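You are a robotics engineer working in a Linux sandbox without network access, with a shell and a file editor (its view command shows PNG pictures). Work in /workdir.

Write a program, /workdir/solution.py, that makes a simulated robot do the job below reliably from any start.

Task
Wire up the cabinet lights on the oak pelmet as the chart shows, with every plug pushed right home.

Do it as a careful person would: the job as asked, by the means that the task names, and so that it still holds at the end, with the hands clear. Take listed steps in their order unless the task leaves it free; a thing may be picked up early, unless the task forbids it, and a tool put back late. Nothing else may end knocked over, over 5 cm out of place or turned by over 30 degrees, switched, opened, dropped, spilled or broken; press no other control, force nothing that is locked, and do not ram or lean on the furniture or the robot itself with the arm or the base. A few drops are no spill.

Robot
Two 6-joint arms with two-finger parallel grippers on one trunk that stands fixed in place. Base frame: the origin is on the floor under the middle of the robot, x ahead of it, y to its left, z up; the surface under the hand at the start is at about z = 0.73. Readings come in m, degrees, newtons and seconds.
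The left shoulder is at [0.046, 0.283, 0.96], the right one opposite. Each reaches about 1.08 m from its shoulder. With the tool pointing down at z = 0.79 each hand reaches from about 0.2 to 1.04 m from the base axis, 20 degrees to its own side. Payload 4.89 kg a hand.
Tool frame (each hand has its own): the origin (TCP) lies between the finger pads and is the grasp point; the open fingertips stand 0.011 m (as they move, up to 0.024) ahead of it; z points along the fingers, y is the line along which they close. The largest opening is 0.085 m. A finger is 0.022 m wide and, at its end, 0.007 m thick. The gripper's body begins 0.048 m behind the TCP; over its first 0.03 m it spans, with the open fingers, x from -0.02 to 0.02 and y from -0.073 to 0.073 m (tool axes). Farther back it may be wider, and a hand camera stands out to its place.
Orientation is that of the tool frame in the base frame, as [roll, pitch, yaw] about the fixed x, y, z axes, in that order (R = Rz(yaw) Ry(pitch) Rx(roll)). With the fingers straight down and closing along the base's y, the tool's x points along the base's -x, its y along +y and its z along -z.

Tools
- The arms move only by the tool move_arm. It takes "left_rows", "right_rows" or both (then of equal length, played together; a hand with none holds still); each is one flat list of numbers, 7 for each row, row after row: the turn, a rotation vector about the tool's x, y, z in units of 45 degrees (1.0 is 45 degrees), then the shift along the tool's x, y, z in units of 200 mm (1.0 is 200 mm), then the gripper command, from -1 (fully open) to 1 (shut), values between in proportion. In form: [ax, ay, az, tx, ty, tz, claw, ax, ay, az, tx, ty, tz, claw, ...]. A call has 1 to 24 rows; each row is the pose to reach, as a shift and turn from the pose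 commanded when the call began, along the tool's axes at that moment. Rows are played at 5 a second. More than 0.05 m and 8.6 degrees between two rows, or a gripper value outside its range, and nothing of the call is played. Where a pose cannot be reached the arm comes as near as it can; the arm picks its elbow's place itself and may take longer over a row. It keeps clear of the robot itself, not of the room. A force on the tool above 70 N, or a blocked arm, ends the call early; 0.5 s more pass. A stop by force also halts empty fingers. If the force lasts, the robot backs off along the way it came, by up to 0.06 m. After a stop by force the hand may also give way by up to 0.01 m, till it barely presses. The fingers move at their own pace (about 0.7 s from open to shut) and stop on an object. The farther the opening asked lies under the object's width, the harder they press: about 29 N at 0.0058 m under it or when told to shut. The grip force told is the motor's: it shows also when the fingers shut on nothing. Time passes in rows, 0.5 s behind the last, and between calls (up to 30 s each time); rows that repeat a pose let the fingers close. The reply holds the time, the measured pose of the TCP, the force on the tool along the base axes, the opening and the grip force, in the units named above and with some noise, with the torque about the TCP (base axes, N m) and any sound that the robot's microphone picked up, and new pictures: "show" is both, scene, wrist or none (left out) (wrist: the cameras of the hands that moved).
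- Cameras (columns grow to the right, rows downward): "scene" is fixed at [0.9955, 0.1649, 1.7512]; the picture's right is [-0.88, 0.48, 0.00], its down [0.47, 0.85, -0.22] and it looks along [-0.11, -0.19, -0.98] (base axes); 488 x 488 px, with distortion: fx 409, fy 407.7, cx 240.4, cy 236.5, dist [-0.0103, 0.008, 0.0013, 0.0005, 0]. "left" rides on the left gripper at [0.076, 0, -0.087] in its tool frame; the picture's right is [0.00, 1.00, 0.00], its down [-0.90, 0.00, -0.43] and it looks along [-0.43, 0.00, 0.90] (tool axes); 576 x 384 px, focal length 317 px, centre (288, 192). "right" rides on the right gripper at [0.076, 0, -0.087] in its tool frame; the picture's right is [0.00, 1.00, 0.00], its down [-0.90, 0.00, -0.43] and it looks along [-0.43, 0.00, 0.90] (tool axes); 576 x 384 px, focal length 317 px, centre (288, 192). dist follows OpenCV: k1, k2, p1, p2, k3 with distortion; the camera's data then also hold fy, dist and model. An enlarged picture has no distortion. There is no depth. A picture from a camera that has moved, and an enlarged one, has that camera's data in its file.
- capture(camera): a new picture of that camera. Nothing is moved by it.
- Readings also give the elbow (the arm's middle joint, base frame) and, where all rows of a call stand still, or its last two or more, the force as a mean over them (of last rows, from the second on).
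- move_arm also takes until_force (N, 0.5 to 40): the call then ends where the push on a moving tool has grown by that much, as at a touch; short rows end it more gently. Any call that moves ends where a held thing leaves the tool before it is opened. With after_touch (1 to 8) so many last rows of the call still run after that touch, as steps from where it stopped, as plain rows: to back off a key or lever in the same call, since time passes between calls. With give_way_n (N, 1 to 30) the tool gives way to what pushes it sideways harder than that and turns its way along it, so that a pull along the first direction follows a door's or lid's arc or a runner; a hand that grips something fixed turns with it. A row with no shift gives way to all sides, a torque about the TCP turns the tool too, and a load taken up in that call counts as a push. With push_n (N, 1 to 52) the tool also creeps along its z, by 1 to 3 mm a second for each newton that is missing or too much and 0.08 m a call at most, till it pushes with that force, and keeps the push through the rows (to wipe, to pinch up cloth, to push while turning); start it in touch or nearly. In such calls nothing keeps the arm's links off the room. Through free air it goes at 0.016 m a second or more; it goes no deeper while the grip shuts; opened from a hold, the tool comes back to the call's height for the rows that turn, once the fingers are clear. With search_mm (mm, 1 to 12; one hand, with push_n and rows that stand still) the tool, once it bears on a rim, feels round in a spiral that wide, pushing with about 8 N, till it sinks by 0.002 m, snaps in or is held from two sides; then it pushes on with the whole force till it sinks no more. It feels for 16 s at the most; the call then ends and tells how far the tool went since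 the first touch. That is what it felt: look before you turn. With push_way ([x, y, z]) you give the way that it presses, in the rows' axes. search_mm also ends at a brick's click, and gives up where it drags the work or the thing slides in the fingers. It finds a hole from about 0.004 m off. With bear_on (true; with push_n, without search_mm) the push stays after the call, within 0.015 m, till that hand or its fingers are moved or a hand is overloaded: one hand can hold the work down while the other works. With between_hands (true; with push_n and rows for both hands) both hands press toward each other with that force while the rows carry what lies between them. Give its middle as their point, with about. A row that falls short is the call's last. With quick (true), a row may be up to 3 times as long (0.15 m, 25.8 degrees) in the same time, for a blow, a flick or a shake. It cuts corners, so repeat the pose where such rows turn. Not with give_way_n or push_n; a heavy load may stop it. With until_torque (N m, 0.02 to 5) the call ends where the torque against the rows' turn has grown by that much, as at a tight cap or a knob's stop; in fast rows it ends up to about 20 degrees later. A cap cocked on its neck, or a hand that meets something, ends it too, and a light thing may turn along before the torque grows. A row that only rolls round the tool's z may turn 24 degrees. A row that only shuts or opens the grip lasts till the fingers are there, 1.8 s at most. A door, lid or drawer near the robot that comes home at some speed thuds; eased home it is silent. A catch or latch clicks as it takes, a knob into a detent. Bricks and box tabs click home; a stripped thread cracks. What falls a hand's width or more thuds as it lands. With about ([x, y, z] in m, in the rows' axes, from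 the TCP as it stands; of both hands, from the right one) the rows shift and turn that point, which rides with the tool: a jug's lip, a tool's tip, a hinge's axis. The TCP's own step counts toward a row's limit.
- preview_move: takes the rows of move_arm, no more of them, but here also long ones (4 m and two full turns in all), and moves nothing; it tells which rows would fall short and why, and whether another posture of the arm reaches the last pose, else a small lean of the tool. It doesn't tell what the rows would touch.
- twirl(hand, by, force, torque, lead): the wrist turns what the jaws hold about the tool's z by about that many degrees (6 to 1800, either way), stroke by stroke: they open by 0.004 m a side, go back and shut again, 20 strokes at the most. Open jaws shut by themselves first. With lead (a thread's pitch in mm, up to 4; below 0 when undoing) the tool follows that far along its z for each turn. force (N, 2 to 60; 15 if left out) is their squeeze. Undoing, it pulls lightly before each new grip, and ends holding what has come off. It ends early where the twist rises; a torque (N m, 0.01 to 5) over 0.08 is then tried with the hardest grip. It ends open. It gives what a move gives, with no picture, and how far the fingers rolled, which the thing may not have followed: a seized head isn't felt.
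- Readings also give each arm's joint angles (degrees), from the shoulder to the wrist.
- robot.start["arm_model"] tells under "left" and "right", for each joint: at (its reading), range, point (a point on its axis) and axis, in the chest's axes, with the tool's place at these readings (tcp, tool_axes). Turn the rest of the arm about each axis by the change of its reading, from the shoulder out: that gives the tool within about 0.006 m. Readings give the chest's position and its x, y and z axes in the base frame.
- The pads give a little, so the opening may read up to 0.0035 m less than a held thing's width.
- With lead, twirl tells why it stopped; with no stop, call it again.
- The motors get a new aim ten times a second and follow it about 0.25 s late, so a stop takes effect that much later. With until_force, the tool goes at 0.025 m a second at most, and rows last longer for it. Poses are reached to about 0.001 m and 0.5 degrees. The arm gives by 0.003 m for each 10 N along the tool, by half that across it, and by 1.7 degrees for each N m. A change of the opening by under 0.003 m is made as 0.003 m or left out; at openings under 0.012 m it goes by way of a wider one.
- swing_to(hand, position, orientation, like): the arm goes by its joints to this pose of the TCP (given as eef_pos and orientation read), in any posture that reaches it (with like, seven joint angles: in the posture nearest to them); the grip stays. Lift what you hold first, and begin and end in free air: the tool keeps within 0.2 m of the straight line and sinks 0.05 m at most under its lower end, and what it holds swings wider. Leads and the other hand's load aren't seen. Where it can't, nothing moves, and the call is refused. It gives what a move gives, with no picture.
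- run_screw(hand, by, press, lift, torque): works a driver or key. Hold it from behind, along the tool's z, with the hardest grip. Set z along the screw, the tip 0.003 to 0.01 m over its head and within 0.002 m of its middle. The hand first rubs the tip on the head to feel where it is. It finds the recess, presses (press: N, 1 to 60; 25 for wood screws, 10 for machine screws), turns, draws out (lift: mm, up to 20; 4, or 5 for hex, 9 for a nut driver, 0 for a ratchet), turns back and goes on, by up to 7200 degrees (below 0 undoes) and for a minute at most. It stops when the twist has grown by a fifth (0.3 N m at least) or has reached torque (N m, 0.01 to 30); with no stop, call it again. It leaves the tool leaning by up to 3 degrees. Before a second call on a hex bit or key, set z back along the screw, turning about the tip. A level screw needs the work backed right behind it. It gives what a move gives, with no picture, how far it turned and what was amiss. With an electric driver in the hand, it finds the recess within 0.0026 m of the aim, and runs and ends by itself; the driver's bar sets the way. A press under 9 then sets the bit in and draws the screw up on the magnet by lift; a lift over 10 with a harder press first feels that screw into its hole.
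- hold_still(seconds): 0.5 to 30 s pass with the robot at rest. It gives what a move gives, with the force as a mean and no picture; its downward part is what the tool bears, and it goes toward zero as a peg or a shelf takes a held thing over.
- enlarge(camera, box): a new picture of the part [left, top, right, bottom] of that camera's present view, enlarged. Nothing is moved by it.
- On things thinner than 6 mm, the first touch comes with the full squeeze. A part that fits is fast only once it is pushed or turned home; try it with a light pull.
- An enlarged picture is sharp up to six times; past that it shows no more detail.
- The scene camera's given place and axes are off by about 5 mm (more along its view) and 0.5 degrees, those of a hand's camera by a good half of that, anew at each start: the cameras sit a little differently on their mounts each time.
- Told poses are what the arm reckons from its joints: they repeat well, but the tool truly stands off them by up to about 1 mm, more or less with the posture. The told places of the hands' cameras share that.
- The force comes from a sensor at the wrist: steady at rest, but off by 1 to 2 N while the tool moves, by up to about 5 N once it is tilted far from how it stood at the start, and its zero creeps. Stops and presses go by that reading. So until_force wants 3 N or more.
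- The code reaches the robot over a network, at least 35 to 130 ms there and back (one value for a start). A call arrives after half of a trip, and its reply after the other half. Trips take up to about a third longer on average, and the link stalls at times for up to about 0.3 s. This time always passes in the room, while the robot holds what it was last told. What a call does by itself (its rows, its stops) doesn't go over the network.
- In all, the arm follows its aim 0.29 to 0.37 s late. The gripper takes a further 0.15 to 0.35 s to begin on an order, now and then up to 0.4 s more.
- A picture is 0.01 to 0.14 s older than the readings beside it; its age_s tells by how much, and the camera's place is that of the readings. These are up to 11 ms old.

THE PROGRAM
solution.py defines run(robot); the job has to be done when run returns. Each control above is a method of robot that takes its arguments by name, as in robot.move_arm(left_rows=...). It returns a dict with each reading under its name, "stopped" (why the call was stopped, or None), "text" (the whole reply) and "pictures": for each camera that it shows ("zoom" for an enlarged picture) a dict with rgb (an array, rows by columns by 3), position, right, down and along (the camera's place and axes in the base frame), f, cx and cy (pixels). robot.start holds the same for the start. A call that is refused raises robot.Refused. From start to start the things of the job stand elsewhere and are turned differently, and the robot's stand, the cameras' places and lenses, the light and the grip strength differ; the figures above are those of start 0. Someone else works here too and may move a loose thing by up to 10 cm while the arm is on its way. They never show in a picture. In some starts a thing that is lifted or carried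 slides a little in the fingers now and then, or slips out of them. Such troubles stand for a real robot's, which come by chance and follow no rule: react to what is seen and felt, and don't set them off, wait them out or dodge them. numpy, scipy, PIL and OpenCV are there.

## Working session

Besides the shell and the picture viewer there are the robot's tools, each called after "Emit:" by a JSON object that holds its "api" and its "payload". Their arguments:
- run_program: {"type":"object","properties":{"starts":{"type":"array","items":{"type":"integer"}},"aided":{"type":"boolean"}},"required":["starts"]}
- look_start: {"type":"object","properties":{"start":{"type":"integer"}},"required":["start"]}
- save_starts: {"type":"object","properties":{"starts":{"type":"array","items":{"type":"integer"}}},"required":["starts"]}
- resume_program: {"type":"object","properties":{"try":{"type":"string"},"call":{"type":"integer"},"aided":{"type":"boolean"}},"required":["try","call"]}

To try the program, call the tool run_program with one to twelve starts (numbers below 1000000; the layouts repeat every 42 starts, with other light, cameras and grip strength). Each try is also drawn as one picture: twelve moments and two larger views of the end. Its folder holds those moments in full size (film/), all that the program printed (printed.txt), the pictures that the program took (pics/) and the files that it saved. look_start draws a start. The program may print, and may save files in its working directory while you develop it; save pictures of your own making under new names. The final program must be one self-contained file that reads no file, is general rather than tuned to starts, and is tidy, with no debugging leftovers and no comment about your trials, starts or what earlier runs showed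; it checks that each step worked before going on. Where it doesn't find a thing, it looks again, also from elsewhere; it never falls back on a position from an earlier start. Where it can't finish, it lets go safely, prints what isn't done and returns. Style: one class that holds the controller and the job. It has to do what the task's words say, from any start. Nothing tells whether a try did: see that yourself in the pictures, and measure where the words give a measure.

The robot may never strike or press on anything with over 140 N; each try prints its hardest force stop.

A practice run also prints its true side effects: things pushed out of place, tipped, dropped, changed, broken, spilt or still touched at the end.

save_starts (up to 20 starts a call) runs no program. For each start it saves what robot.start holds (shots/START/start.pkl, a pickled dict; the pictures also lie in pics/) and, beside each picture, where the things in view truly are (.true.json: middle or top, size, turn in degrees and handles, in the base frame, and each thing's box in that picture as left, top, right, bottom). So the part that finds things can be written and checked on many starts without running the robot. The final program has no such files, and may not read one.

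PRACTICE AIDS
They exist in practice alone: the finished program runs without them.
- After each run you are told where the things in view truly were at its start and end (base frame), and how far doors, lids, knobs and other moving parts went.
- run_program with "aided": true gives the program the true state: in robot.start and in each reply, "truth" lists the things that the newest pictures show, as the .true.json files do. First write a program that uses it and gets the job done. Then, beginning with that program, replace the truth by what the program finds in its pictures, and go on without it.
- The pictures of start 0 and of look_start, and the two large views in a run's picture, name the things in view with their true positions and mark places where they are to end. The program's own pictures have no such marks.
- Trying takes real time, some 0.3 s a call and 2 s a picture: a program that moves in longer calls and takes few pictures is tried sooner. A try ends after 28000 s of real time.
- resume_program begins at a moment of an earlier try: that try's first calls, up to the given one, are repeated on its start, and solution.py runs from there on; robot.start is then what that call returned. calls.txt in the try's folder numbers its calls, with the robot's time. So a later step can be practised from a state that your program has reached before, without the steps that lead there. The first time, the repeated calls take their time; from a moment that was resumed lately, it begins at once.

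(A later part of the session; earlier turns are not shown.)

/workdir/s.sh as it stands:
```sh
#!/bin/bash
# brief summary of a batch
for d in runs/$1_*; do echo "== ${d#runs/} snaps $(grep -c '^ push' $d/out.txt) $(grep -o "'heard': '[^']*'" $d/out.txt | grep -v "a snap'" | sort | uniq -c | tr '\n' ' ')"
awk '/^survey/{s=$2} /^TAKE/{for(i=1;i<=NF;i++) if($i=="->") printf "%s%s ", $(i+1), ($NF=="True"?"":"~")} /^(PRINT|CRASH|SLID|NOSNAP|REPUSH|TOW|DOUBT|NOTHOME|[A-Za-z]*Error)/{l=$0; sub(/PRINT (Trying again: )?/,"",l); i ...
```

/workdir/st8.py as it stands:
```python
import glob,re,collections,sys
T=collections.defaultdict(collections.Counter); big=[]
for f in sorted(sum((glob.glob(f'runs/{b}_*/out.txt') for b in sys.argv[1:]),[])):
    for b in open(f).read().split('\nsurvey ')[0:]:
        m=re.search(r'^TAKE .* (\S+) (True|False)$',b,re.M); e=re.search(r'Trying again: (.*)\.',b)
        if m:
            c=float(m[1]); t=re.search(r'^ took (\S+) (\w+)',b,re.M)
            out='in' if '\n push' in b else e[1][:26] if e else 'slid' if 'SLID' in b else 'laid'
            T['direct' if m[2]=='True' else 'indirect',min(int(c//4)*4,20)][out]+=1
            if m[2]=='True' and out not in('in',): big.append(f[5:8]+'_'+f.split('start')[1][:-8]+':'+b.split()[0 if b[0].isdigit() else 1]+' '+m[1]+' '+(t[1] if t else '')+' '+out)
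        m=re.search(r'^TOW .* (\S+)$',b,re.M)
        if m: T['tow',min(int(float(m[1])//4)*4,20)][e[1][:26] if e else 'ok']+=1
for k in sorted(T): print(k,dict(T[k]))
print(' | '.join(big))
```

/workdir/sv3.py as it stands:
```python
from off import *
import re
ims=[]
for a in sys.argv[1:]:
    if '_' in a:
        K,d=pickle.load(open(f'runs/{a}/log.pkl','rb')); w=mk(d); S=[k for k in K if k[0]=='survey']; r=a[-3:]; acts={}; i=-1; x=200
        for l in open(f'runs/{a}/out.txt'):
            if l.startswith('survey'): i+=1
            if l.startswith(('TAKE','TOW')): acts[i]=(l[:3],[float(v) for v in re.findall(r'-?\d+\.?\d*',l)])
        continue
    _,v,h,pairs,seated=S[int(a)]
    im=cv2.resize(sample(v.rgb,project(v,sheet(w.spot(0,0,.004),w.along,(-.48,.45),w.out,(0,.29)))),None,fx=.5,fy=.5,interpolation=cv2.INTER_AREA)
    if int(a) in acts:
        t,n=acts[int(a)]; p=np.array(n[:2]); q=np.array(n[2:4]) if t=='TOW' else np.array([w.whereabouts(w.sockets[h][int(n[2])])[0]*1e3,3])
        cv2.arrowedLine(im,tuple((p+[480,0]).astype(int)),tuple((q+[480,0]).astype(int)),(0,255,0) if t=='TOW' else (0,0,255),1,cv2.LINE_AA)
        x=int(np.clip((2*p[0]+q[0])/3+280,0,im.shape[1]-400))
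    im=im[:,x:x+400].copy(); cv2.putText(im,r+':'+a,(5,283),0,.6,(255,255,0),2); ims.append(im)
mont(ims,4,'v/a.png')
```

Emit:
{"api": "run_program", "payload": {"starts": [333,296,298,326,327,300,324,305,306,307,330,320]}}

```text
start 333: the program ran to its end; ended at 1049 s after 521 calls; force stops 0; side effects: none; picture: runs/028_start333/film.png
truly, at the start (base frame, m): red supply lead middle [0.776, -0.281, 0.733]; red supply plug middle [0.791, -0.187, 0.736], turned 102.0 degrees; red supply plug middle [0.749, -0.19, 0.736], turned 81.0 degrees; red supply lead middle [0.669, -0.224, 0.733]; red supply plug middle [0.699, -0.133, 0.736], turned 92.0 degrees; red supply plug middle [0.657, -0.129, 0.736], turned 71.0 degrees; white lamp lead middle [0.705, 0.006, 0.732]; white lamp plug middle [0.795, 0.105, 0.736], turned 65.0 degrees; white lamp plug middle [0.76, 0.128, 0.736], turned 55.0 degrees; white lamp lead middle [0.735, 0.348, 0.732]; white lamp plug middle [0.822, 0.246, 0.736], turned 127.0 degrees; white lamp plug middle [0.786, 0.224, 0.736], turned 123.0 degrees; white lamp lead middle [0.691, 0.13, 0.732]; white lamp plug middle [0.685, -0.004, 0.736], turned 86.0 degrees; white lamp plug middle [0.643, 0.004, 0.736], turned 80.0 degrees; oak oil bottle middle [0.787, -0.523, 0.783], turned 90.0 degrees
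truly, at the end (base frame, m): red supply lead middle [0.72, -0.182, 0.746]; red supply plug middle [0.628, -0.148, 0.76], turned 6.0 degrees; red supply plug middle [0.628, -0.21, 0.76], turned 41.0 degrees; red supply lead middle [0.692, -0.11, 0.746]; red supply plug middle [0.628, -0.102, 0.76], turned 167.0 degrees; red supply plug middle [0.628, -0.048, 0.76], turned 87.0 degrees; white lamp lead middle [0.752, 0.093, 0.741]; white lamp plug middle [0.626, 0.153, 0.76], turned 172.0 degrees; white lamp plug middle [0.626, 0.084, 0.76], turned 4.0 degrees; white lamp lead middle [0.738, 0.177, 0.742]; white lamp plug middle [0.626, 0.04, 0.76], turned -123.0 degrees; white lamp plug middle [0.626, 0.311, 0.76], turned -102.0 degrees; white lamp lead middle [0.739, 0.131, 0.745]; white lamp plug middle [0.626, -0.004, 0.76], turned -107.0 degrees; white lamp plug middle [0.626, 0.232, 0.76], turned 90.0 degrees; wiring chart middle [0.386, 0.011, 0.863], turned 89.0 degrees

start 296: the program ran to its end; ended at 793 s after 445 calls; force stops 0; side effects: none; picture: runs/028_start296/film.png
truly, at the start (base frame, m): red supply lead middle [0.753, -0.395, 0.733]; red supply plug middle [0.741, -0.3, 0.736], turned 117.0 degrees; red supply plug middle [0.702, -0.314, 0.736], turned 97.0 degrees; red supply lead middle [0.699, -0.162, 0.733]; red supply plug middle [0.676, -0.07, 0.736], turned 124.0 degrees; red supply plug middle [0.639, -0.089, 0.736], turned 104.0 degrees; white lamp lead middle [0.79, -0.145, 0.732]; white lamp plug middle [0.768, -0.013, 0.736], turned 117.0 degrees; white lamp plug middle [0.728, -0.026, 0.736], turned 107.0 degrees; white lamp lead middle [0.692, 0.211, 0.732]; white lamp plug middle [0.79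, 0.119, 0.736], turned 134.0 degrees; white lamp plug middle [0.757, 0.094, 0.736], turned 129.0 degrees; white lamp lead middle [0.609, 0.15, 0.732]; white lamp plug middle [0.64, 0.024, 0.736], turned 98.0 degrees; white lamp plug middle [0.599, 0.014, 0.736], turned 115.0 degrees; wiring chart middle [0.33, -0.012, 0.863], turned 89.0 degrees
truly, at the end (base frame, m): red supply lead middle [0.669, -0.233, 0.746]; red supply plug middle [0.578, -0.198, 0.76], turned -86.0 degrees; red supply plug middle [0.578, -0.26, 0.76], turned 62.0 degrees; red supply lead middle [0.67, -0.126, 0.746]; red supply plug middle [0.578, -0.098, 0.76], turned 31.0 degrees; red supply plug middle [0.578, -0.152, 0.76], turned -30.0 degrees; white lamp lead middle [0.694, 0.063, 0.744]; white lamp plug middle [0.576, 0.182, 0.76], turned 179.0 degrees; white lamp plug middle [0.576, -0.054, 0.76], turned 36.0 degrees; white lamp lead middle [0.703, 0.094, 0.741]; white lamp plug middle [0.576, 0.034, 0.76], turned -144.0 degrees; white lamp plug middle [0.576, 0.103, 0.76], turned -166.0 degrees; white lamp lead middle [0.623, 0.16, 0.744]; white lamp plug middle [0.576, 0.261, 0.76], turned -129.0 degrees; white lamp plug middle [0.576, -0.01, 0.76], turned -111.0 degrees; wiring chart middle [0.33, -0.012, 0.863], turned 89.0 degrees

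start 298: the program ran to its end; ended at 1112 s after 578 calls; force stops 0; side effects: none; picture: runs/028_start298/film.png
truly, at the start (base frame, m): red supply lead middle [0.967, -0.252, 0.733]; red supply plug middle [0.977, -0.157, 0.736], turned 105.0 degrees; red supply plug middle [0.935, -0.163, 0.736], turned 84.0 degrees; red supply lead middle [0.713, -0.274, 0.733]; red supply plug middle [0.779, -0.205, 0.736], turned 67.0 degrees; red supply plug middle [0.743, -0.183, 0.736], turned 46.0 degrees; white lamp lead middle [0.794, -0.067, 0.736]; white lamp plug middle [0.749, 0.042, 0.736], turned 115.0 degrees; white lamp plug middle [0.707, 0.038, 0.736], turned 118.0 degrees; white lamp lead middle [0.895, 0.165, 0.732]; white lamp plug middle [0.88, 0.031, 0.736], turned 81.0 degrees; white lamp plug middle [0.84, 0.042, 0.736], turned 76.0 degrees; white lamp lead middle [0.758, 0.068, 0.732]; white lamp plug middle [0.796, -0.063, 0.736], turned -124.0 degrees; white lamp plug middle [0.754, -0.065, 0.736], turned -49.0 degrees; wiring chart middle [0.429, -0.081, 0.863], turned 88.0 degrees
truly, at the end (base frame, m): red supply lead middle [0.767, -0.174, 0.745]; red supply plug middle [0.678, -0.148, 0.76], turned -16.0 degrees; red supply plug middle [0.678, -0.202, 0.76], turned -69.0 degrees; red supply lead middle [0.77, -0.279, 0.747]; red supply plug middle [0.678, -0.248, 0.76], turned -129.0 degrees; red supply plug middle [0.679, -0.31, 0.761], turned -176.0 degrees; white lamp lead middle [0.78, 0.079, 0.745]; white lamp plug middle [0.676, 0.053, 0.759], turned 8.0 degrees; white lamp plug middle [0.676, -0.016, 0.76], turned 133.0 degrees; white lamp lead middle [0.795, 0.016, 0.744]; white lamp plug middle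 [0.676, -0.104, 0.76], turned -156.0 degrees; white lamp plug middle [0.676, 0.132, 0.76], turned -172.0 degrees; white lamp lead middle [0.784, 0.09, 0.744]; white lamp plug middle [0.676, -0.06, 0.76], turned -156.0 degrees; white lamp plug middle [0.676, 0.211, 0.76], turned -79.0 degrees; wiring chart middle [0.429, -0.081, 0.863], turned 88.0 degrees

start 326: the program ran to its end; ended at 814 s after 435 calls; force stops 0; side effects: none; picture: runs/028_start326/film.png
truly, at the start (base frame, m): red supply lead middle [0.821, -0.165, 0.733]; red supply plug middle [0.856, -0.076, 0.736], turned 89.0 degrees; red supply plug middle [0.814, -0.07, 0.736], turned 68.0 degrees; red supply lead middle [0.675, -0.134, 0.733]; red supply plug middle [0.664, -0.04, 0.736], turned 117.0 degrees; red supply plug middle [0.624, -0.054, 0.736], turned 97.0 degrees; white lamp lead middle [0.715, 0.016, 0.732]; white lamp plug middle [0.735, 0.149, 0.736], turned 99.0 degrees; white lamp plug middle [0.693, 0.149, 0.736], turned 89.0 degrees; white lamp lead middle [0.645, 0.292, 0.732]; white lamp plug middle [0.642, 0.158, 0.736], turned 74.0 degrees; white lamp plug middle [0.601, 0.165, 0.736], turned 74.0 degrees; white lamp lead middle [0.645, 0.22, 0.734]; white lamp plug middle [0.662, 0.088, 0.736], turned 92.0 degrees; white lamp plug middle [0.619, 0.087, 0.736], turned 96.0 degrees; oak oil bottle middle [0.737, -0.523, 0.783], turned 90.0 degrees
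truly, at the end (base frame, m): red supply lead middle [0.67, -0.076, 0.746]; red supply plug middle [0.578, -0.048, 0.76], turned -14.0 degrees; red supply plug middle [0.578, -0.102, 0.76], turned -23.0 degrees; red supply lead middle [0.67, -0.18, 0.746]; red supply plug middle [0.578, -0.148, 0.76], turned -44.0 degrees; red supply plug middle [0.578, -0.21, 0.76], turned -45.0 degrees; white lamp lead middle [0.705, 0.107, 0.743]; white lamp plug middle [0.576, 0.153, 0.76], turned 54.0 degrees; white lamp plug middle [0.576, 0.084, 0.76], turned 14.0 degrees; white lamp lead middle [0.692, 0.122, 0.742]; white lamp plug middle [0.576, -0.004, 0.76], turned 110.0 degrees; white lamp plug middle [0.576, 0.232, 0.76], turned -140.0 degrees; white lamp lead middle [0.687, 0.165, 0.743]; white lamp plug middle [0.576, 0.04, 0.76], turned -108.0 degrees; white lamp plug middle [0.576, 0.311, 0.76], turned -133.0 degrees; wiring chart middle [0.317, -0.007, 0.863], turned 90.0 degrees

start 327: the program ran to its end; ended at 899 s after 473 calls; force stops 0; side effects: none; picture: runs/028_start327/film.png
truly, at the start (base frame, m): red supply lead middle [0.781, -0.456, 0.733]; red supply plug middle [0.752, -0.366, 0.736], turned 128.0 degrees; red supply plug middle [0.716, -0.387, 0.736], turned 108.0 degrees; red supply lead middle [0.657, -0.337, 0.733]; red supply plug middle [0.649, -0.242, 0.736], turned 116.0 degrees; red supply plug middle [0.609, -0.255, 0.736], turned 95.0 degrees; white lamp lead middle [0.726, -0.158, 0.732]; white lamp plug middle [0.8, -0.046, 0.736], turned 74.0 degrees; white lamp plug middle [0.762, -0.029, 0.736], turned 64.0 degrees; white lamp lead middle [0.759, 0.184, 0.733]; white lamp plug middle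 [0.821, 0.065, 0.736], turned 145.0 degrees; white lamp plug middle [0.781, 0.051, 0.736], turned -103.0 degrees; white lamp lead middle [0.705, 0.111, 0.733]; white lamp plug middle [0.646, -0.009, 0.736], turned -47.0 degrees; white lamp plug middle [0.61, 0.014, 0.736], turned -7.0 degrees; oak oil bottle middle [0.737, -0.673, 0.783], turned 90.0 degrees
truly, at the end (base frame, m): red supply lead middle [0.67, -0.33, 0.746]; red supply plug middle [0.578, -0.298, 0.76], turned 156.0 degrees; red supply plug middle [0.578, -0.36, 0.76], turned -3.0 degrees; red supply lead middle [0.657, -0.245, 0.748]; red supply plug middle [0.578, -0.252, 0.761], turned -173.0 degrees; red supply plug middle [0.578, -0.198, 0.76], turned -118.0 degrees; white lamp lead middle [0.706, -0.042, 0.742]; white lamp plug middle [0.576, 0.003, 0.76], turned 23.0 degrees; white lamp plug middle [0.576, -0.066, 0.76], turned -58.0 degrees; white lamp lead middle [0.694, -0.03, 0.744]; white lamp plug middle [0.576, -0.154, 0.76], turned -140.0 degrees; white lamp plug middle [0.576, 0.082, 0.76], turned 179.0 degrees; white lamp lead middle [0.688, 0.027, 0.742]; white lamp plug middle [0.576, -0.11, 0.76], turned -158.0 degrees; white lamp plug middle [0.576, 0.161, 0.76], turned 161.0 degrees; wiring chart middle [0.331, -0.129, 0.863], turned 90.0 degrees

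start 300: the program ran to its end; ended at 1137 s after 577 calls; force stops 0; side effects: none; picture: runs/028_start300/film.png
truly, at the start (base frame, m): red supply lead middle [0.923, -0.248, 0.733]; red supply plug middle [0.905, -0.155, 0.736], turned 122.0 degrees; red supply plug middle [0.866, -0.172, 0.736], turned 101.0 degrees; red supply lead middle [0.77, -0.147, 0.733]; red supply plug middle [0.787, -0.053, 0.736], turned 99.0 degrees; red supply plug middle [0.745, -0.055, 0.736], turned 79.0 degrees; white lamp lead middle [0.78, -0.09, 0.733]; white lamp plug middle [0.809, 0.039, 0.736], turned 54.0 degrees; white lamp plug middle [0.767, 0.046, 0.736], turned 92.0 degrees; white lamp lead middle [0.813, 0.323, 0.732]; white lamp plug middle [0.81, 0.189, 0.736], turned 86.0 degrees; white lamp plug middle [0.769, 0.196, 0.736], turned 81.0 degrees; white lamp lead middle [0.642, 0.076, 0.732]; white lamp plug middle [0.693, -0.036, 0.736], turned 111.0 degrees; white lamp plug middle [0.659, -0.06, 0.736], turned 178.0 degrees; wiring chart middle [0.4, -0.023, 0.863], turned 92.0 degrees
truly, at the end (base frame, m): red supply lead middle [0.72, -0.23, 0.746]; red supply plug middle [0.628, -0.198, 0.76], turned -68.0 degrees; red supply plug middle [0.628, -0.26, 0.76], turned -29.0 degrees; red supply lead middle [0.719, -0.134, 0.747]; red supply plug middle [0.628, -0.098, 0.76], turned 43.0 degrees; red supply plug middle [0.628, -0.152, 0.761], turned -157.0 degrees; white lamp lead middle [0.721, 0.09, 0.744]; white lamp plug middle [0.626, 0.261, 0.76], turned 175.0 degrees; white lamp plug middle [0.626, -0.01, 0.76], turned -86.0 degrees; white lamp lead middle [0.745, 0.066, 0.744]; white lamp plug middle [0.626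, -0.054, 0.76], turned -95.0 degrees; white lamp plug middle [0.626, 0.182, 0.76], turned 157.0 degrees; white lamp lead middle [0.722, 0.11, 0.741]; white lamp plug middle [0.626, 0.034, 0.76], turned -83.0 degrees; white lamp plug middle [0.626, 0.102, 0.76], turned -82.0 degrees; wiring chart middle [0.4, -0.023, 0.863], turned 92.0 degrees

start 324: the program ran to its end; ended at 911 s after 461 calls; force stops 0; side effects: none; picture: runs/028_start324/film.png
truly, at the start (base frame, m): red supply lead middle [0.819, -0.243, 0.733]; red supply plug middle [0.842, -0.151, 0.736], turned 96.0 degrees; red supply plug middle [0.8, -0.15, 0.736], turned 76.0 degrees; red supply lead middle [0.616, -0.296, 0.733]; red supply plug middle [0.637, -0.203, 0.736], turned 98.0 degrees; red supply plug middle [0.595, -0.204, 0.736], turned 77.0 degrees; white lamp lead middle [0.7, -0.049, 0.732]; white lamp plug middle [0.745, 0.07, 0.736], turned 65.0 degrees; white lamp plug middle [0.707, 0.088, 0.736], turned 55.0 degrees; white lamp lead middle [0.78, 0.281, 0.732]; white lamp plug middle [0.817, 0.151, 0.736], turned 103.0 degrees; white lamp plug middle [0.775, 0.146, 0.736], turned 98.0 degrees; white lamp lead middle [0.627, 0.085, 0.732]; white lamp plug middle [0.67, -0.038, 0.736], turned 97.0 degrees; white lamp plug middle [0.631, -0.052, 0.736], turned 117.0 degrees; wiring chart middle [0.33, -0.009, 0.863], turned 91.0 degrees
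truly, at the end (base frame, m): red supply lead middle [0.67, -0.23, 0.746]; red supply plug middle [0.578, -0.198, 0.76], turned 13.0 degrees; red supply plug middle [0.578, -0.26, 0.76], turned -58.0 degrees; red supply lead middle [0.67, -0.125, 0.746]; red supply plug middle [0.578, -0.098, 0.76], turned -25.0 degrees; red supply plug middle [0.578, -0.152, 0.76], turned -7.0 degrees; white lamp lead middle [0.707, 0.069, 0.741]; white lamp plug middle [0.576, 0.103, 0.76], turned -5.0 degrees; white lamp plug middle [0.576, 0.034, 0.76], turned 39.0 degrees; white lamp lead middle [0.694, 0.068, 0.744]; white lamp plug middle [0.576, -0.054, 0.76], turned 15.0 degrees; white lamp plug middle [0.576, 0.182, 0.76], turned -138.0 degrees; white lamp lead middle [0.689, 0.126, 0.741]; white lamp plug middle [0.576, -0.01, 0.76], turned -153.0 degrees; white lamp plug middle [0.576, 0.261, 0.76], turned -158.0 degrees; wiring chart middle [0.33, -0.009, 0.863], turned 91.0 degrees

start 305: the program ran to its end; ended at 957 s after 491 calls; force stops 0; side effects: none; picture: runs/028_start305/film.png
truly, at the start (base frame, m): red supply lead middle [0.723, -0.35, 0.733]; red supply plug middle [0.69, -0.261, 0.736], turned 131.0 degrees; red supply plug middle [0.655, -0.284, 0.736], turned 110.0 degrees; red supply lead middle [0.63, -0.145, 0.733]; red supply plug middle [0.664, -0.056, 0.736], turned 90.0 degrees; red supply plug middle [0.622, -0.051, 0.736], turned 69.0 degrees; white lamp lead middle [0.716, -0.058, 0.732]; white lamp plug middle [0.75, 0.068, 0.736], turned 72.0 degrees; white lamp plug middle [0.71, 0.079, 0.736], turned 69.0 degrees; white lamp lead middle [0.668, 0.476, 0.732]; white lamp plug middle [0.64, 0.345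, 0.736], turned 70.0 degrees; white lamp plug middle [0.601, 0.36, 0.736], turned 70.0 degrees; white lamp lead middle [0.65, 0.291, 0.732]; white lamp plug middle [0.639, 0.165, 0.736], turned 80.0 degrees; white lamp plug middle [0.597, 0.164, 0.736], turned 111.0 degrees; oak oil bottle middle [0.737, -0.523, 0.783], turned 90.0 degrees
truly, at the end (base frame, m): red supply lead middle [0.67, -0.18, 0.746]; red supply plug middle [0.578, -0.148, 0.76], turned 7.0 degrees; red supply plug middle [0.578, -0.21, 0.76], turned -42.0 degrees; red supply lead middle [0.67, -0.076, 0.746]; red supply plug middle [0.578, -0.048, 0.76], turned 12.0 degrees; red supply plug middle [0.578, -0.102, 0.76], turned 7.0 degrees; white lamp lead middle [0.706, 0.115, 0.741]; white lamp plug middle [0.576, 0.153, 0.76], turned 67.0 degrees; white lamp plug middle [0.576, 0.084, 0.76], turned 25.0 degrees; white lamp lead middle [0.687, 0.178, 0.748]; white lamp plug middle [0.576, 0.311, 0.76], turned -26.0 degrees; white lamp plug middle [0.576, 0.04, 0.76], turned 23.0 degrees; white lamp lead middle [0.692, 0.103, 0.744]; white lamp plug middle [0.576, -0.004, 0.76], turned -155.0 degrees; white lamp plug middle [0.576, 0.232, 0.76], turned -13.0 degrees; wiring chart middle [0.328, -0.013, 0.863], turned 89.0 degrees

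start 306: the program ran to its end; ended at 799 s after 417 calls; force stops 0; side effects: none; picture: runs/028_start306/film.png
truly, at the start (base frame, m): red supply lead middle [0.62, -0.435, 0.733]; red supply plug middle [0.676, -0.358, 0.736], turned 74.0 degrees; red supply plug middle [0.638, -0.342, 0.736], turned 54.0 degrees; red supply lead middle [0.68, -0.197, 0.733]; red supply plug middle [0.732, -0.116, 0.736], turned 78.0 degrees; red supply plug middle [0.692, -0.102, 0.736], turned 57.0 degrees; white lamp lead middle [0.679, 0.06, 0.733]; white lamp plug middle [0.699, 0.192, 0.736], turned 95.0 degrees; white lamp plug middle [0.657, 0.193, 0.736], turned 120.0 degrees; white lamp lead middle [0.76, 0.215, 0.733]; white lamp plug middle [0.824, 0.097, 0.736], turned 74.0 degrees; white lamp plug middle [0.784, 0.082, 0.736], turned 112.0 degrees; white lamp lead middle [0.73, 0.106, 0.732]; white lamp plug middle [0.709, -0.027, 0.736], turned 167.0 degrees; white lamp plug middle [0.668, -0.013, 0.736], turned 131.0 degrees; oak oil bottle middle [0.787, -0.573, 0.783], turned 90.0 degrees
truly, at the end (base frame, m): red supply lead middle [0.72, -0.229, 0.746]; red supply plug middle [0.628, -0.198, 0.76], turned -75.0 degrees; red supply plug middle [0.628, -0.26, 0.76], turned -125.0 degrees; red supply lead middle [0.72, -0.126, 0.746]; red supply plug middle [0.628, -0.098, 0.76], turned -16.0 degrees; red supply plug middle [0.628, -0.152, 0.76], turned -79.0 degrees; white lamp lead middle [0.702, 0.006, 0.74]; white lamp plug middle [0.626, 0.103, 0.76], turned -16.0 degrees; white lamp plug middle [0.626, 0.034, 0.76], turned -114.0 degrees; white lamp lead middle [0.745, 0.066, 0.744]; white lamp plug middle [0.626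, -0.054, 0.76], turned -151.0 degrees; white lamp plug middle [0.626, 0.182, 0.76], turned -131.0 degrees; white lamp lead middle [0.719, 0.132, 0.742]; white lamp plug middle [0.626, -0.01, 0.76], turned 123.0 degrees; white lamp plug middle [0.626, 0.261, 0.76], turned -83.0 degrees; wiring chart middle [0.391, 0.016, 0.863], turned 89.0 degrees

start 307: the program ran to its end; ended at 1296 s after 637 calls; force stops 0; side effects: none; picture: runs/028_start307/film.png
truly, at the start (base frame, m): red supply lead middle [0.566, -0.405, 0.733]; red supply plug middle [0.636, -0.341, 0.736], turned 63.0 degrees; red supply plug middle [0.602, -0.317, 0.736], turned 42.0 degrees; red supply lead middle [0.607, -0.145, 0.733]; red supply plug middle [0.66, -0.068, 0.736], turned 45.0 degrees; red supply plug middle [0.622, -0.05, 0.736], turned -72.0 degrees; white lamp lead middle [0.73, -0.01, 0.735]; white lamp plug middle [0.692, 0.106, 0.736], turned 90.0 degrees; white lamp plug middle [0.65, 0.1, 0.736], turned 112.0 degrees; white lamp lead middle [0.725, 0.271, 0.733]; white lamp plug middle [0.817, 0.173, 0.736], turned 131.0 degrees; white lamp plug middle [0.782, 0.149, 0.736], turned 125.0 degrees; white lamp lead middle [0.712, 0.14, 0.733]; white lamp plug middle [0.693, 0.007, 0.736], turned -128.0 degrees; white lamp plug middle [0.653, 0.02, 0.736], turned -165.0 degrees; oak oil bottle middle [0.737, -0.573, 0.783], turned 90.0 degrees
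truly, at the end (base frame, m): red supply lead middle [0.67, -0.229, 0.746]; red supply plug middle [0.578, -0.198, 0.76], turned 19.0 degrees; red supply plug middle [0.578, -0.26, 0.76], turned -73.0 degrees; red supply lead middle [0.67, -0.126, 0.747]; red supply plug middle [0.578, -0.098, 0.76], turned 171.0 degrees; red supply plug middle [0.578, -0.152, 0.76], turned -136.0 degrees; white lamp lead middle [0.655, 0.102, 0.749]; white lamp plug middle [0.576, 0.103, 0.76], turned -90.0 degrees; white lamp plug middle [0.576, 0.034, 0.76], turned -161.0 degrees; white lamp lead middle [0.647, 0.139, 0.75]; white lamp plug middle [0.576, -0.01, 0.76], turned -177.0 degrees; white lamp plug middle [0.576, 0.261, 0.76], turned -74.0 degrees; white lamp lead middle [0.695, 0.067, 0.744]; white lamp plug middle [0.576, -0.054, 0.76], turned -5.0 degrees; white lamp plug middle [0.576, 0.182, 0.76], turned -90.0 degrees; wiring chart middle [0.334, 0.01, 0.863], turned 89.0 degrees

start 330: the program ran to its end; ended at 861 s after 453 calls; force stops 0; side effects: none; picture: runs/028_start330/film.png
truly, at the start (base frame, m): red supply lead middle [0.446, 0.286, 0.733]; red supply plug middle [0.472, 0.194, 0.736], turned -155.0 degrees; red supply plug middle [0.509, 0.215, 0.736], turned -61.0 degrees; red supply lead middle [0.626, 0.222, 0.733]; red supply plug middle [0.612, 0.127, 0.736], turned -78.0 degrees; red supply plug middle [0.654, 0.131, 0.736], turned -99.0 degrees; white lamp lead middle [0.509, 0.175, 0.732]; white lamp plug middle [0.489, 0.042, 0.736], turned -70.0 degrees; white lamp plug middle [0.531, 0.043, 0.736], turned -91.0 degrees; white lamp lead middle [0.639, -0.252, 0.734]; white lamp plug middle [0.547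, -0.156, 0.736], turned -60.0 degrees; white lamp plug middle [0.582, -0.128, 0.736], turned -54.0 degrees; white lamp lead middle [0.617, -0.233, 0.732]; white lamp plug middle [0.639, -0.1, 0.736], turned 82.0 degrees; white lamp plug middle [0.679, -0.113, 0.736], turned -73.0 degrees; oak oil bottle middle [0.563, 0.573, 0.783], turned -90.0 degrees
truly, at the end (base frame, m): red supply lead middle [0.636, 0.233, 0.749]; red supply plug middle [0.722, 0.198, 0.76], turned 3.0 degrees; red supply plug middle [0.722, 0.26, 0.76], turned -11.0 degrees; red supply lead middle [0.63, 0.126, 0.745]; red supply plug middle [0.722, 0.098, 0.76], turned 179.0 degrees; red supply plug middle [0.722, 0.152, 0.76], turned 156.0 degrees; white lamp lead middle [0.611, -0.122, 0.746]; white lamp plug middle [0.724, -0.261, 0.76], turned 170.0 degrees; white lamp plug middle [0.724, 0.01, 0.76], turned -142.0 degrees; white lamp lead middle [0.601, -0.089, 0.746]; white lamp plug middle [0.724, -0.034, 0.76], turned -178.0 degrees; white lamp plug middle [0.724, -0.103, 0.76], turned -171.0 degrees; white lamp lead middle [0.608, -0.08, 0.741]; white lamp plug middle [0.724, 0.054, 0.76], turned 8.0 degrees; white lamp plug middle [0.724, -0.182, 0.76], turned 13.0 degrees

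start 320: the program ran to its end; ended at 862 s after 448 calls; force stops 0; side effects: none; picture: runs/028_start320/film.png
truly, at the start (base frame, m): red supply lead middle [0.7, -0.268, 0.733]; red supply plug middle [0.733, -0.179, 0.736], turned 90.0 degrees; red supply plug middle [0.692, -0.173, 0.736], turned 69.0 degrees; red supply lead middle [0.664, -0.086, 0.733]; red supply plug middle [0.663, 0.01, 0.736], turned 111.0 degrees; red supply plug middle [0.623, 0.0, 0.736], turned 90.0 degrees; white lamp lead middle [0.721, 0.02, 0.732]; white lamp plug middle [0.758, 0.149, 0.736], turned 92.0 degrees; white lamp plug middle [0.717, 0.154, 0.736], turned 82.0 degrees; white lamp lead middle [0.835, 0.381, 0.732]; white lamp plug middle [0.793, 0.254, 0.736], turned 69.0 degrees; white lamp plug middle [0.756, 0.273, 0.736], turned 64.0 degrees; white lamp lead middle [0.614, 0.25, 0.732]; white lamp plug middle [0.646, 0.123, 0.736], turned 97.0 degrees; white lamp plug middle [0.605, 0.113, 0.736], turned 111.0 degrees; oak oil bottle middle [0.737, -0.473, 0.783], turned 90.0 degrees
truly, at the end (base frame, m): red supply lead middle [0.669, -0.135, 0.746]; red supply plug middle [0.578, -0.098, 0.76], turned -113.0 degrees; red supply plug middle [0.578, -0.16, 0.76], turned -52.0 degrees; red supply lead middle [0.67, -0.028, 0.746]; red supply plug middle [0.578, 0.002, 0.76], turned 37.0 degrees; red supply plug middle [0.578, -0.052, 0.76], turned -46.0 degrees; white lamp lead middle [0.705, 0.151, 0.741]; white lamp plug middle [0.576, 0.203, 0.76], turned -47.0 degrees; white lamp plug middle [0.576, 0.134, 0.76], turned 24.0 degrees; white lamp lead middle [0.695, 0.165, 0.744]; white lamp plug middle [0.576, 0.046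, 0.76], turned 96.0 degrees; white lamp plug middle [0.576, 0.282, 0.76], turned -140.0 degrees; white lamp lead middle [0.662, 0.223, 0.743]; white lamp plug middle [0.576, 0.361, 0.76], turned -165.0 degrees; white lamp plug middle [0.576, 0.09, 0.76], turned 119.0 degrees; wiring chart middle [0.33, 0.123, 0.863], turned 93.0 degrees
```

```bash
cd /workdir && sed -i "s/grep -v \"a snap'\"/grep -v \"'snap'\"/" s.sh && ./s.sh 028; python st8.py 028
```

```text
== 028_start296 snaps 10 
2 3 0 1 9 5~ [5:SLID None 55] 5 7 6 4 8 [10:OK] 
== 028_start298 snaps 10 
0 1 6 7 [3:there is less room to take the plug than it seem] 7 [4:SLID None 45] 7 9 5 8 [8:the lead is caught or has slipped.] 2 [10:TOW 1.0] 3 8 4 [13:REPUSH [-0.7  0.4  0.5] [ 0.1 -0.1  0. ] False [] [13:REPUSH [-0.3  0.1  0.4] [ 0.1 -0.  -0.5] False [] [13:REPUSH [-0.9  0.2  0.4] [ 0.   0.1 -0.1] False [] [13:REPUSH [-0.7  0.1  0.5] [-0.2 -0.1  0. ] False [] [13:REPUSH [ 0.1 -0.3  2.1] [-0.2 -0.   0.1] False [] [13:REPUSH [-0.4  0.3  1.1] [-0.3 -0.5 -0.1] False [] [13:OK] 
== 028_start300 snaps 10 
7 6 [1:NOSNAP [-9.5 -0.3  3.3] [-0.1 -1.1 -0.3] False [] [1:NOTHOME 6 [-9.9 -1.3  0.4] [-0.   1.   2.1] 22] 5 9 2 3 [5:the fingers did not shut on the plug alone.] 3 [6:the lead is caught or has slipped.] 3 [7:the lead is caught or has slipped.] [8:TOW 1.9] 3 8 4 0 1 [13:REPUSH [-1.  -0.   0.7] [-0.3 -0.   0. ] False [] [13:REPUSH [-0.8  0.  -0.4] [0.3 0.4 0. ] False [-0.] [13:REPUSH [-0.7 -0.1  0.8] [ 0.5 -0.4  0.1] False [] [13:REPUSH [-0.9 -0.5  0.6] [ 0.2 -0.6 -0.1] False [] [13:REPUSH [-0.5 -0.2  0.1] [-0.1 -0.6  0.1] False [] [13:OK] 
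== 028_start305 snaps 10 
[0:TOW 4.3] 6 7 2 3 [5:TOW 1.0] 0 1 4 8 [10:TOW 1.7] [11:TOW 8.9] 9 5 [13:OK] 
== 028_start306 snaps 10 
9 5 2 3 1 0 7 6 8 4 [9:OK] 
== 028_start307 snaps 10 
2 3 8 [3:TOW 6.0] 4 6 7 [6:NOSNAP [-5.4 -1.2 -1.3] [-0.   3.3  0.1] False [] [6:NOTHOME 7 None 65] [7:DOUBT 7 True] [7:NOTHOME 7 None 72] 7 [7:the lead is caught or has slipped.] 7 [8:the lead is caught or has slipped.] [9:DOUBT 7 True] [9:NOTHOME 7 [-11.9   1.4 -20.7] [ 0.8  9.2 -5.4] 8] [9:NOSNAP [-12.4   1.5 -15.2] [ 0.1  5.8 -3.2] Fals] [9:NOTHOME 7 None 94] [9:TOW 1.1] [9:the fingers did not shut on the cord alone.] [10:DOUBT 7 True] [10:NOTHOME 7 None 101] [10:TOW 2.4] 7 1 0 9 5 [15:REPUSH [-0.8 -0.3  0.2] [-0.2 -0.2  0. ] False [] [15:REPUSH [-0.9 -0.4  0.7] [-0.2  0.  -0.4] False [] [15:REPUSH [-1.  -0.4  1. ] [-0.3 -0.1 -0.2] False [] [15:REPUSH [-0.4 -0.4 -0.1] [0.3 0.  0. ] False [-0.] [15:REPUSH [-0.7 -0.1  0.4] [-0.3 -0.1  0.2] False [] [15:OK] 
== 028_start320 snaps 10 
2 3 0 1 9~ 9 5 6 7 8 4 [10:OK] 
== 028_start324 snaps 10 
9 5 6 7 [4:TOW 0.9] 3 2 0 1 8 [9:NOSNAP [-7.9 -0.4  1.9] [ 0.3 -0.1  0.5] False [] [9:NOTHOME 8 [-7.4 -0.7  0.2] [1.5 2.7 2.5] 93] 4 [10:OK] 
== 028_start326 snaps 10 
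9 5 0 1 8 4 6 [7:TOW 3.9] 7 2 3 [10:OK] 
== 028_start327 snaps 10 
9 5 6 7 3 [5:TOW 2.2] 2 0 1 8 [9:there is less room to take the plug than it seem] [10:TOW 1.4] 8 4 [12:OK] 
== 028_start330 snaps 10 
2 3 8 4 [4:TOW 2.4] 7 6 5 9 [9:TOW 4.8] 0 1 [11:OK] 
== 028_start333 snaps 10 
[0:TOW 5.2] 4 8 6 [4:TOW 1.7] 7 3 [7:TOW 3.9] 2 0 1 [11:TOW 1.0] 9 [12:NOSNAP [-6.  -0.   1.9] [0.2 0.7 0.3] False [-5.] [12:NOTHOME 9 [-6.1  0.   1.2] [1.1 4.5 0.6] 95] 5 [13:OK] 
('direct', 0) {'in': 95, 'the lead is caught or has ': 2}
('direct', 4) {'in': 18, 'the lead is caught or has ': 3, 'the fingers did not shut o': 1, 'laid': 1}
('direct', 8) {'in': 6, 'there is less room to take': 1}
('direct', 12) {'there is less room to take': 1, 'slid': 1, 'in': 1}
('indirect', 16) {'slid': 1, 'laid': 1}
('tow', 0) {'ok': 13, 'the fingers did not shut o': 1}
('tow', 4) {'ok': 4}
('tow', 8) {'ok': 1}
028_298:3 15.5  there is less room to take | 028_298:4 15.5 32.9 slid | 028_298:8 6.5 7.8 the lead is caught or has  | 028_300:5 5.7  the fingers did not shut o | 028_300:6 7.8 7.2 the lead is caught or has  | 028_300:7 6.5 7.0 the lead is caught or has  | 028_307:6 4.8 8.8 laid | 028_307:7 0.7 1.0 the lead is caught or has  | 028_307:8 0.7 1.0 the lead is caught or has  | 028_327:9 8.4  there is less room to take
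```

```bash
cd /workdir && f(){ awk "/^survey $2 /,/^survey $3 /" runs/028_start$1/out.txt | grep -v "^  fit\|^  seen" | sed -E "s/stopped in row ([0-9]+) \((left|right) hand\): (.{12})[^[]*/STOP\1 \3 /; s/\{'STOP.*//; s/the (left|right) tool went since the first touch/went/" | cut -c1-190; }; f 307 6 11 | grep -v "^   #.* {} "; f 300 1 2; f 324 9 10; f 333 12 13; python sv3.py 028_start307 6 7 8 9 10 11 028_start300 5 6 7 8 028_start298 8 9
```

```text
survey 6 left call 274 t 496.4 [2, 3, 4, 6, 8]
TAKE white [175. 156.] -> 7 left 4.8 True
 took 8.8 True [ 6.8  0.  22.2] [180.    0.1   0. ] 0.0124 retreat
 held [ 5.2  0.  23.5] [180.    0.2   0. ] 58
   # 288 551.0 left {'push_n': 16, 'search_mm': 4}  [0.5871, 0.1019, 0.7748] [180.0, 2.2, 179.8] [7.1, 5.0, 3.2] 0.0124 {'went': [-0.0063, -0.0003, -0.0088]}
 held [ 4.6  0.  23.7] [180.    0.2   0. ] 59
   # 294 566.8 left {'push_n': 16, 'search_mm': 6} STOP3 it sank and  [0.5866, 0.1037, 0.7825] [180.0, 3.5, -179.8] [1.3, 0.8, 0.1] 0.0124 {'went': [-0.0047, 0.0015, -0.0022], 'stopped in ro
NOSNAP [-5.4 -1.2 -1.3] [-0.   3.3  0.1] False [ 6.6 -0.6  0.5] [-0.1 -1.3  0. ] False
   # 300 580.4 left {'until_force': 10} STOP2 the force on [0.5765, 0.1035, 0.7971] [-180.0, -1.1, -180.0] [3.9, 0.2, 1.7] 0.0212 {'stopped in row 2 (left hand)': "the force on the tool chan
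NOTHOME 7 None 65
survey 7 left call 313 t 594.1 [2, 3, 4, 6, 8]
DOUBT 7 True
NOTHOME 7 None 72
TAKE white [121.  24.] -> 7 left 0.7 True
 took 1.0 True [ 6.8  0.  20.8] [180.  -10.2   0. ] 0.0124 
   # 325 616.2 left {'until_force': 6} STOP2 the force on [0.5996, 0.1008, 0.7634] [179.9, -5.7, 175.4] [0.0, 0.4, -0.5] 0.0124 {'stopped in row 2 (left hand)': "the force on the tool change
PRINT Trying again: the lead is caught or has slipped.
survey 8 right call 339 t 636.9 [2, 3, 4, 6, 8]
TAKE white [121.  24.] -> 7 right 0.7 True
 took 1.0 True [ 5.9 -0.  19.5] [180.   -9.9   0. ] 0.0124 
   # 347 656.4 right {'until_force': 6} STOP2 the force on [0.5978, 0.1003, 0.7659] [-179.9, -5.7, 174.6] [0.5, 0.3, -0.1] 0.0124 {'stopped in row 2 (right hand)': "the force on the tool cha
PRINT Trying again: the lead is caught or has slipped.
survey 9 left call 361 t 677.6 [2, 3, 4, 6, 8]
DOUBT 7 True
NOTHOME 7 [-11.9   1.4 -20.7] [ 0.8  9.2 -5.4] 88
   # 369 695.8 left {'until_force': 10} STOP10 the force on [0.5971, 0.1007, 0.7616] [-179.9, 5.8, 176.9] [2.4, 1.9, -0.4] 0.0124 {'stopped in row 10 (left hand)': "the force on the tool cha
NOSNAP [-12.4   1.5 -15.2] [ 0.1  5.8 -3.2] False [ 8.2  0.8 -0.2] [-0.2 -1.1  0.1] False
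NOTHOME 7 None 94
TOW left [111.  91.] [170. 195.] 1.1
   # 383 730.7 left {'until_force': 4}  [0.657, 0.0907, 0.7571] [-179.9, 0.2, 170.7] [-0.8, 0.4, 2.8] 0.0173 {}
PRINT Trying again: the fingers did not shut on the cord alone.
survey 10 right call 396 t 751.0 [2, 3, 4, 6, 8]
DOUBT 7 True
NOTHOME 7 None 101
TOW left [102. 148.] [-52. 189.] 2.4
   # 404 772.2 left {'until_force': 4}  [0.7132, 0.0826, 0.7558] [179.9, 0.0, 157.6] [-0.1, 1.2, 0.1] 0.0168 {}
   # 406 776.5 left {'until_force': 6}  [0.7132, 0.0824, 0.805] [179.9, 0.0, 157.6] [0.0, 1.1, -0.9] 0.0028 {}
   # 407 783.6 left {'until_force': 6}  [0.7535, -0.0712, 0.8009] [-179.9, -0.2, 126.7] [-0.5, 1.5, -0.2] 0.0028 {}
   # 408 786.8 left {'until_force': 4}  [0.7535, -0.0715, 0.7588] [-179.9, -0.2, 126.7] [0.0, 0.7, 0.6] 0.0028 {}
   # 410 792.5 left {'until_force': 10}  [0.754, -0.0713, 0.8456] [-179.9, -0.2, 126.7] [0.1, 1.0, -0.4] 0.0207 {}
survey 11 left call 419 t 802.6 [2, 3, 4, 6, 8]
survey 1 left call 134 t 150.7 [7]
TAKE white [23. 71.] -> 6 left 1.9 True
 took 6.1 True [-10.5  -0.   19.8] [180.   10.1 180. ] 0.0124 
 held [-10.4   0.   20.4] [180.    9.9 180. ] 15
   # 148 197.5 left {'push_n': 16, 'search_mm': 4} STOP3 it sank and  [0.6443, 0.0343, 0.7853] [-180.0, -9.3, 0.4] [0.6, 1.3, -0.1] 0.0124 {'went': [-0.0042, 0.0002, 0.0026], 'stopped in row
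 held [-10.4   0.   20.4] [180.    9.9 180. ] 16
   # 154 213.9 left {'push_n': 16, 'search_mm': 6} STOP3 it sank and  [0.6446, 0.0338, 0.785] [-179.9, -8.8, -0.3] [1.6, -0.2, -0.2] 0.0124 {'went': [-0.004, -0.0001, 0.0022], 'stopped in ro
   # 155 217.3 left {'until_force': 32} STOP14 the force on [0.644, 0.0336, 0.7847] [-179.9, -10.2, -0.1] [4.4, 0.4, -3.2] 0.0124 {'stopped in row 14 (left hand)': "the force on the tool cha
   # 157 222.5 left {'until_force': 40} STOP17 the force on [0.6436, 0.0338, 0.7849] [179.9, -10.9, 0.1] [2.5, 1.1, -2.1] 0.0124 {'stopped in row 17 (left hand)': "the force on the tool chan
NOSNAP [-9.5 -0.3  3.3] [-0.1 -1.1 -0.3] False [-9.3 -0.3  2.9] [0.2 0.9 0.1] False
NOTHOME 6 [-9.9 -1.3  0.4] [-0.   1.   2.1] 22
   # 170 253.0 left {'until_force': 32}  [0.6365, 0.034, 0.7763] [-179.7, 0.7, -180.0] [22.6, -0.6, 0.3] 0.0124 {'heard': 'snap'}
 push [-9.9 -0.4  0. ] [ 0.  -0.1  0.1] False [-0.4 -0.2  0.2] [ 0.  -0.3  0. ] True
 inspect 6 [-0.7 -0.4 -0. ] [ 1.  -0.9  0.1] 28
survey 2 left call 188 t 278.0 [6, 7]
survey 9 left call 367 t 712.4 [0, 1, 2, 3, 5, 6, 7, 9]
TAKE white [219. 181.] -> 8 left 2.5 True
 took 2.5 True [ 5.4  0.  18.9] [180.  -0.   0.] 0.0123 
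 held [ 5.  -0.  18.3] [180.   -0.4   0. ] 87
   # 380 747.9 left {'push_n': 16, 'search_mm': 4} STOP3 it sank and  [0.5909, 0.1828, 0.7794] [-179.7, -0.5, -179.4] [-0.6, 0.5, 1.8] 0.0123 {'went': [-0.0064, 0.0006, 0.0009], 'stopped in 
   # 381 751.3 left {'until_force': 32} STOP14 the force on [0.5898, 0.1827, 0.7794] [-179.8, 1.6, -179.5] [0.7, 0.3, -0.5] 0.0123 {'stopped in row 14 (left hand)': "the force on the tool ch
   # 383 756.2 left {'until_force': 40} STOP16 the force on [0.5896, 0.1827, 0.7794] [-179.7, 2.1, -179.5] [4.1, -1.3, -2.4] 0.0123 {'stopped in row 16 (left hand)': "the force on the tool c
NOSNAP [-7.9 -0.4  1.9] [ 0.3 -0.1  0.5] False [-7.4 -0.2  1.6] [0.2 2.5 0.4] False
NOTHOME 8 [-7.4 -0.7  0.2] [1.5 2.7 2.5] 93
   # 395 781.8 left {'until_force': 32}  [0.5859, 0.1824, 0.7751] [-179.5, 1.0, -179.8] [23.0, 2.3, -1.3] 0.0123 {'heard': 'snap'}
 push [-7.7  0.3 -1. ] [-0.3 -0.2 -0.1] False [-0.6 -0.  -0.8] [-0.3 -0.4  0.1] True
 inspect 8 [-1.   0.2 -0.3] [ 0.1 -0.2 -0.2] 96
survey 10 right call 412 t 808.5 [0, 1, 2, 3, 5, 6, 7, 8, 9]
survey 12 left call 428 t 850.9 [0, 1, 2, 3, 4, 6, 7, 8]
TAKE white [223. 117.] -> 9 left 3.4 True
 took 3.2 True [ 5.3  0.  18.4] [180.   -0.3   0. ] 0.0124 
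 held [ 5.9 -0.  18.9] [180.   -0.5   0. ] 89
   # 441 890.9 left {'push_n': 16, 'search_mm': 4} STOP3 it sank and  [0.6396, 0.3112, 0.7811] [-179.8, 0.2, -179.7] [2.5, -0.6, -0.8] 0.0124 {'went': [-0.005, -0.0001, 0.0002], 'stopped in 
   # 442 894.1 left {'until_force': 32} STOP13 the force on [0.6393, 0.3113, 0.7811] [-179.8, 0.8, -179.8] [2.8, -0.7, -2.5] 0.0124 {'stopped in row 13 (left hand)': "the force on the tool c
   # 444 899.0 left {'until_force': 40} STOP16 the force on [0.6391, 0.3112, 0.7811] [-179.8, 1.0, -179.7] [4.1, 0.2, -2.8] 0.0124 {'stopped in row 16 (left hand)': "the force on the tool ch
NOSNAP [-6.  -0.   1.9] [0.2 0.7 0.3] False [-5.7 -0.2  1.9] [0.2 1.5 0.3] False
NOTHOME 9 [-6.1  0.   1.2] [1.1 4.5 0.6] 95
   # 456 923.5 left {'until_force': 32}  [0.6359, 0.3108, 0.7758] [-179.9, 0.4, -179.8] [26.3, -3.0, 0.3] 0.0124 {'heard': 'snap'}
 push [-6.2  0.4 -0.5] [ 0.2  0.4 -0.1] False [-0.4  0.2 -0.7] [-0.1 -0.8  0.1] True
 inspect 9 [-0.9  0.3 -0.9] [ 1.8 -0.7  0. ] 101
survey 13 left call 474 t 948.7 [0, 1, 2, 3, 4, 6, 7, 8, 9]
```

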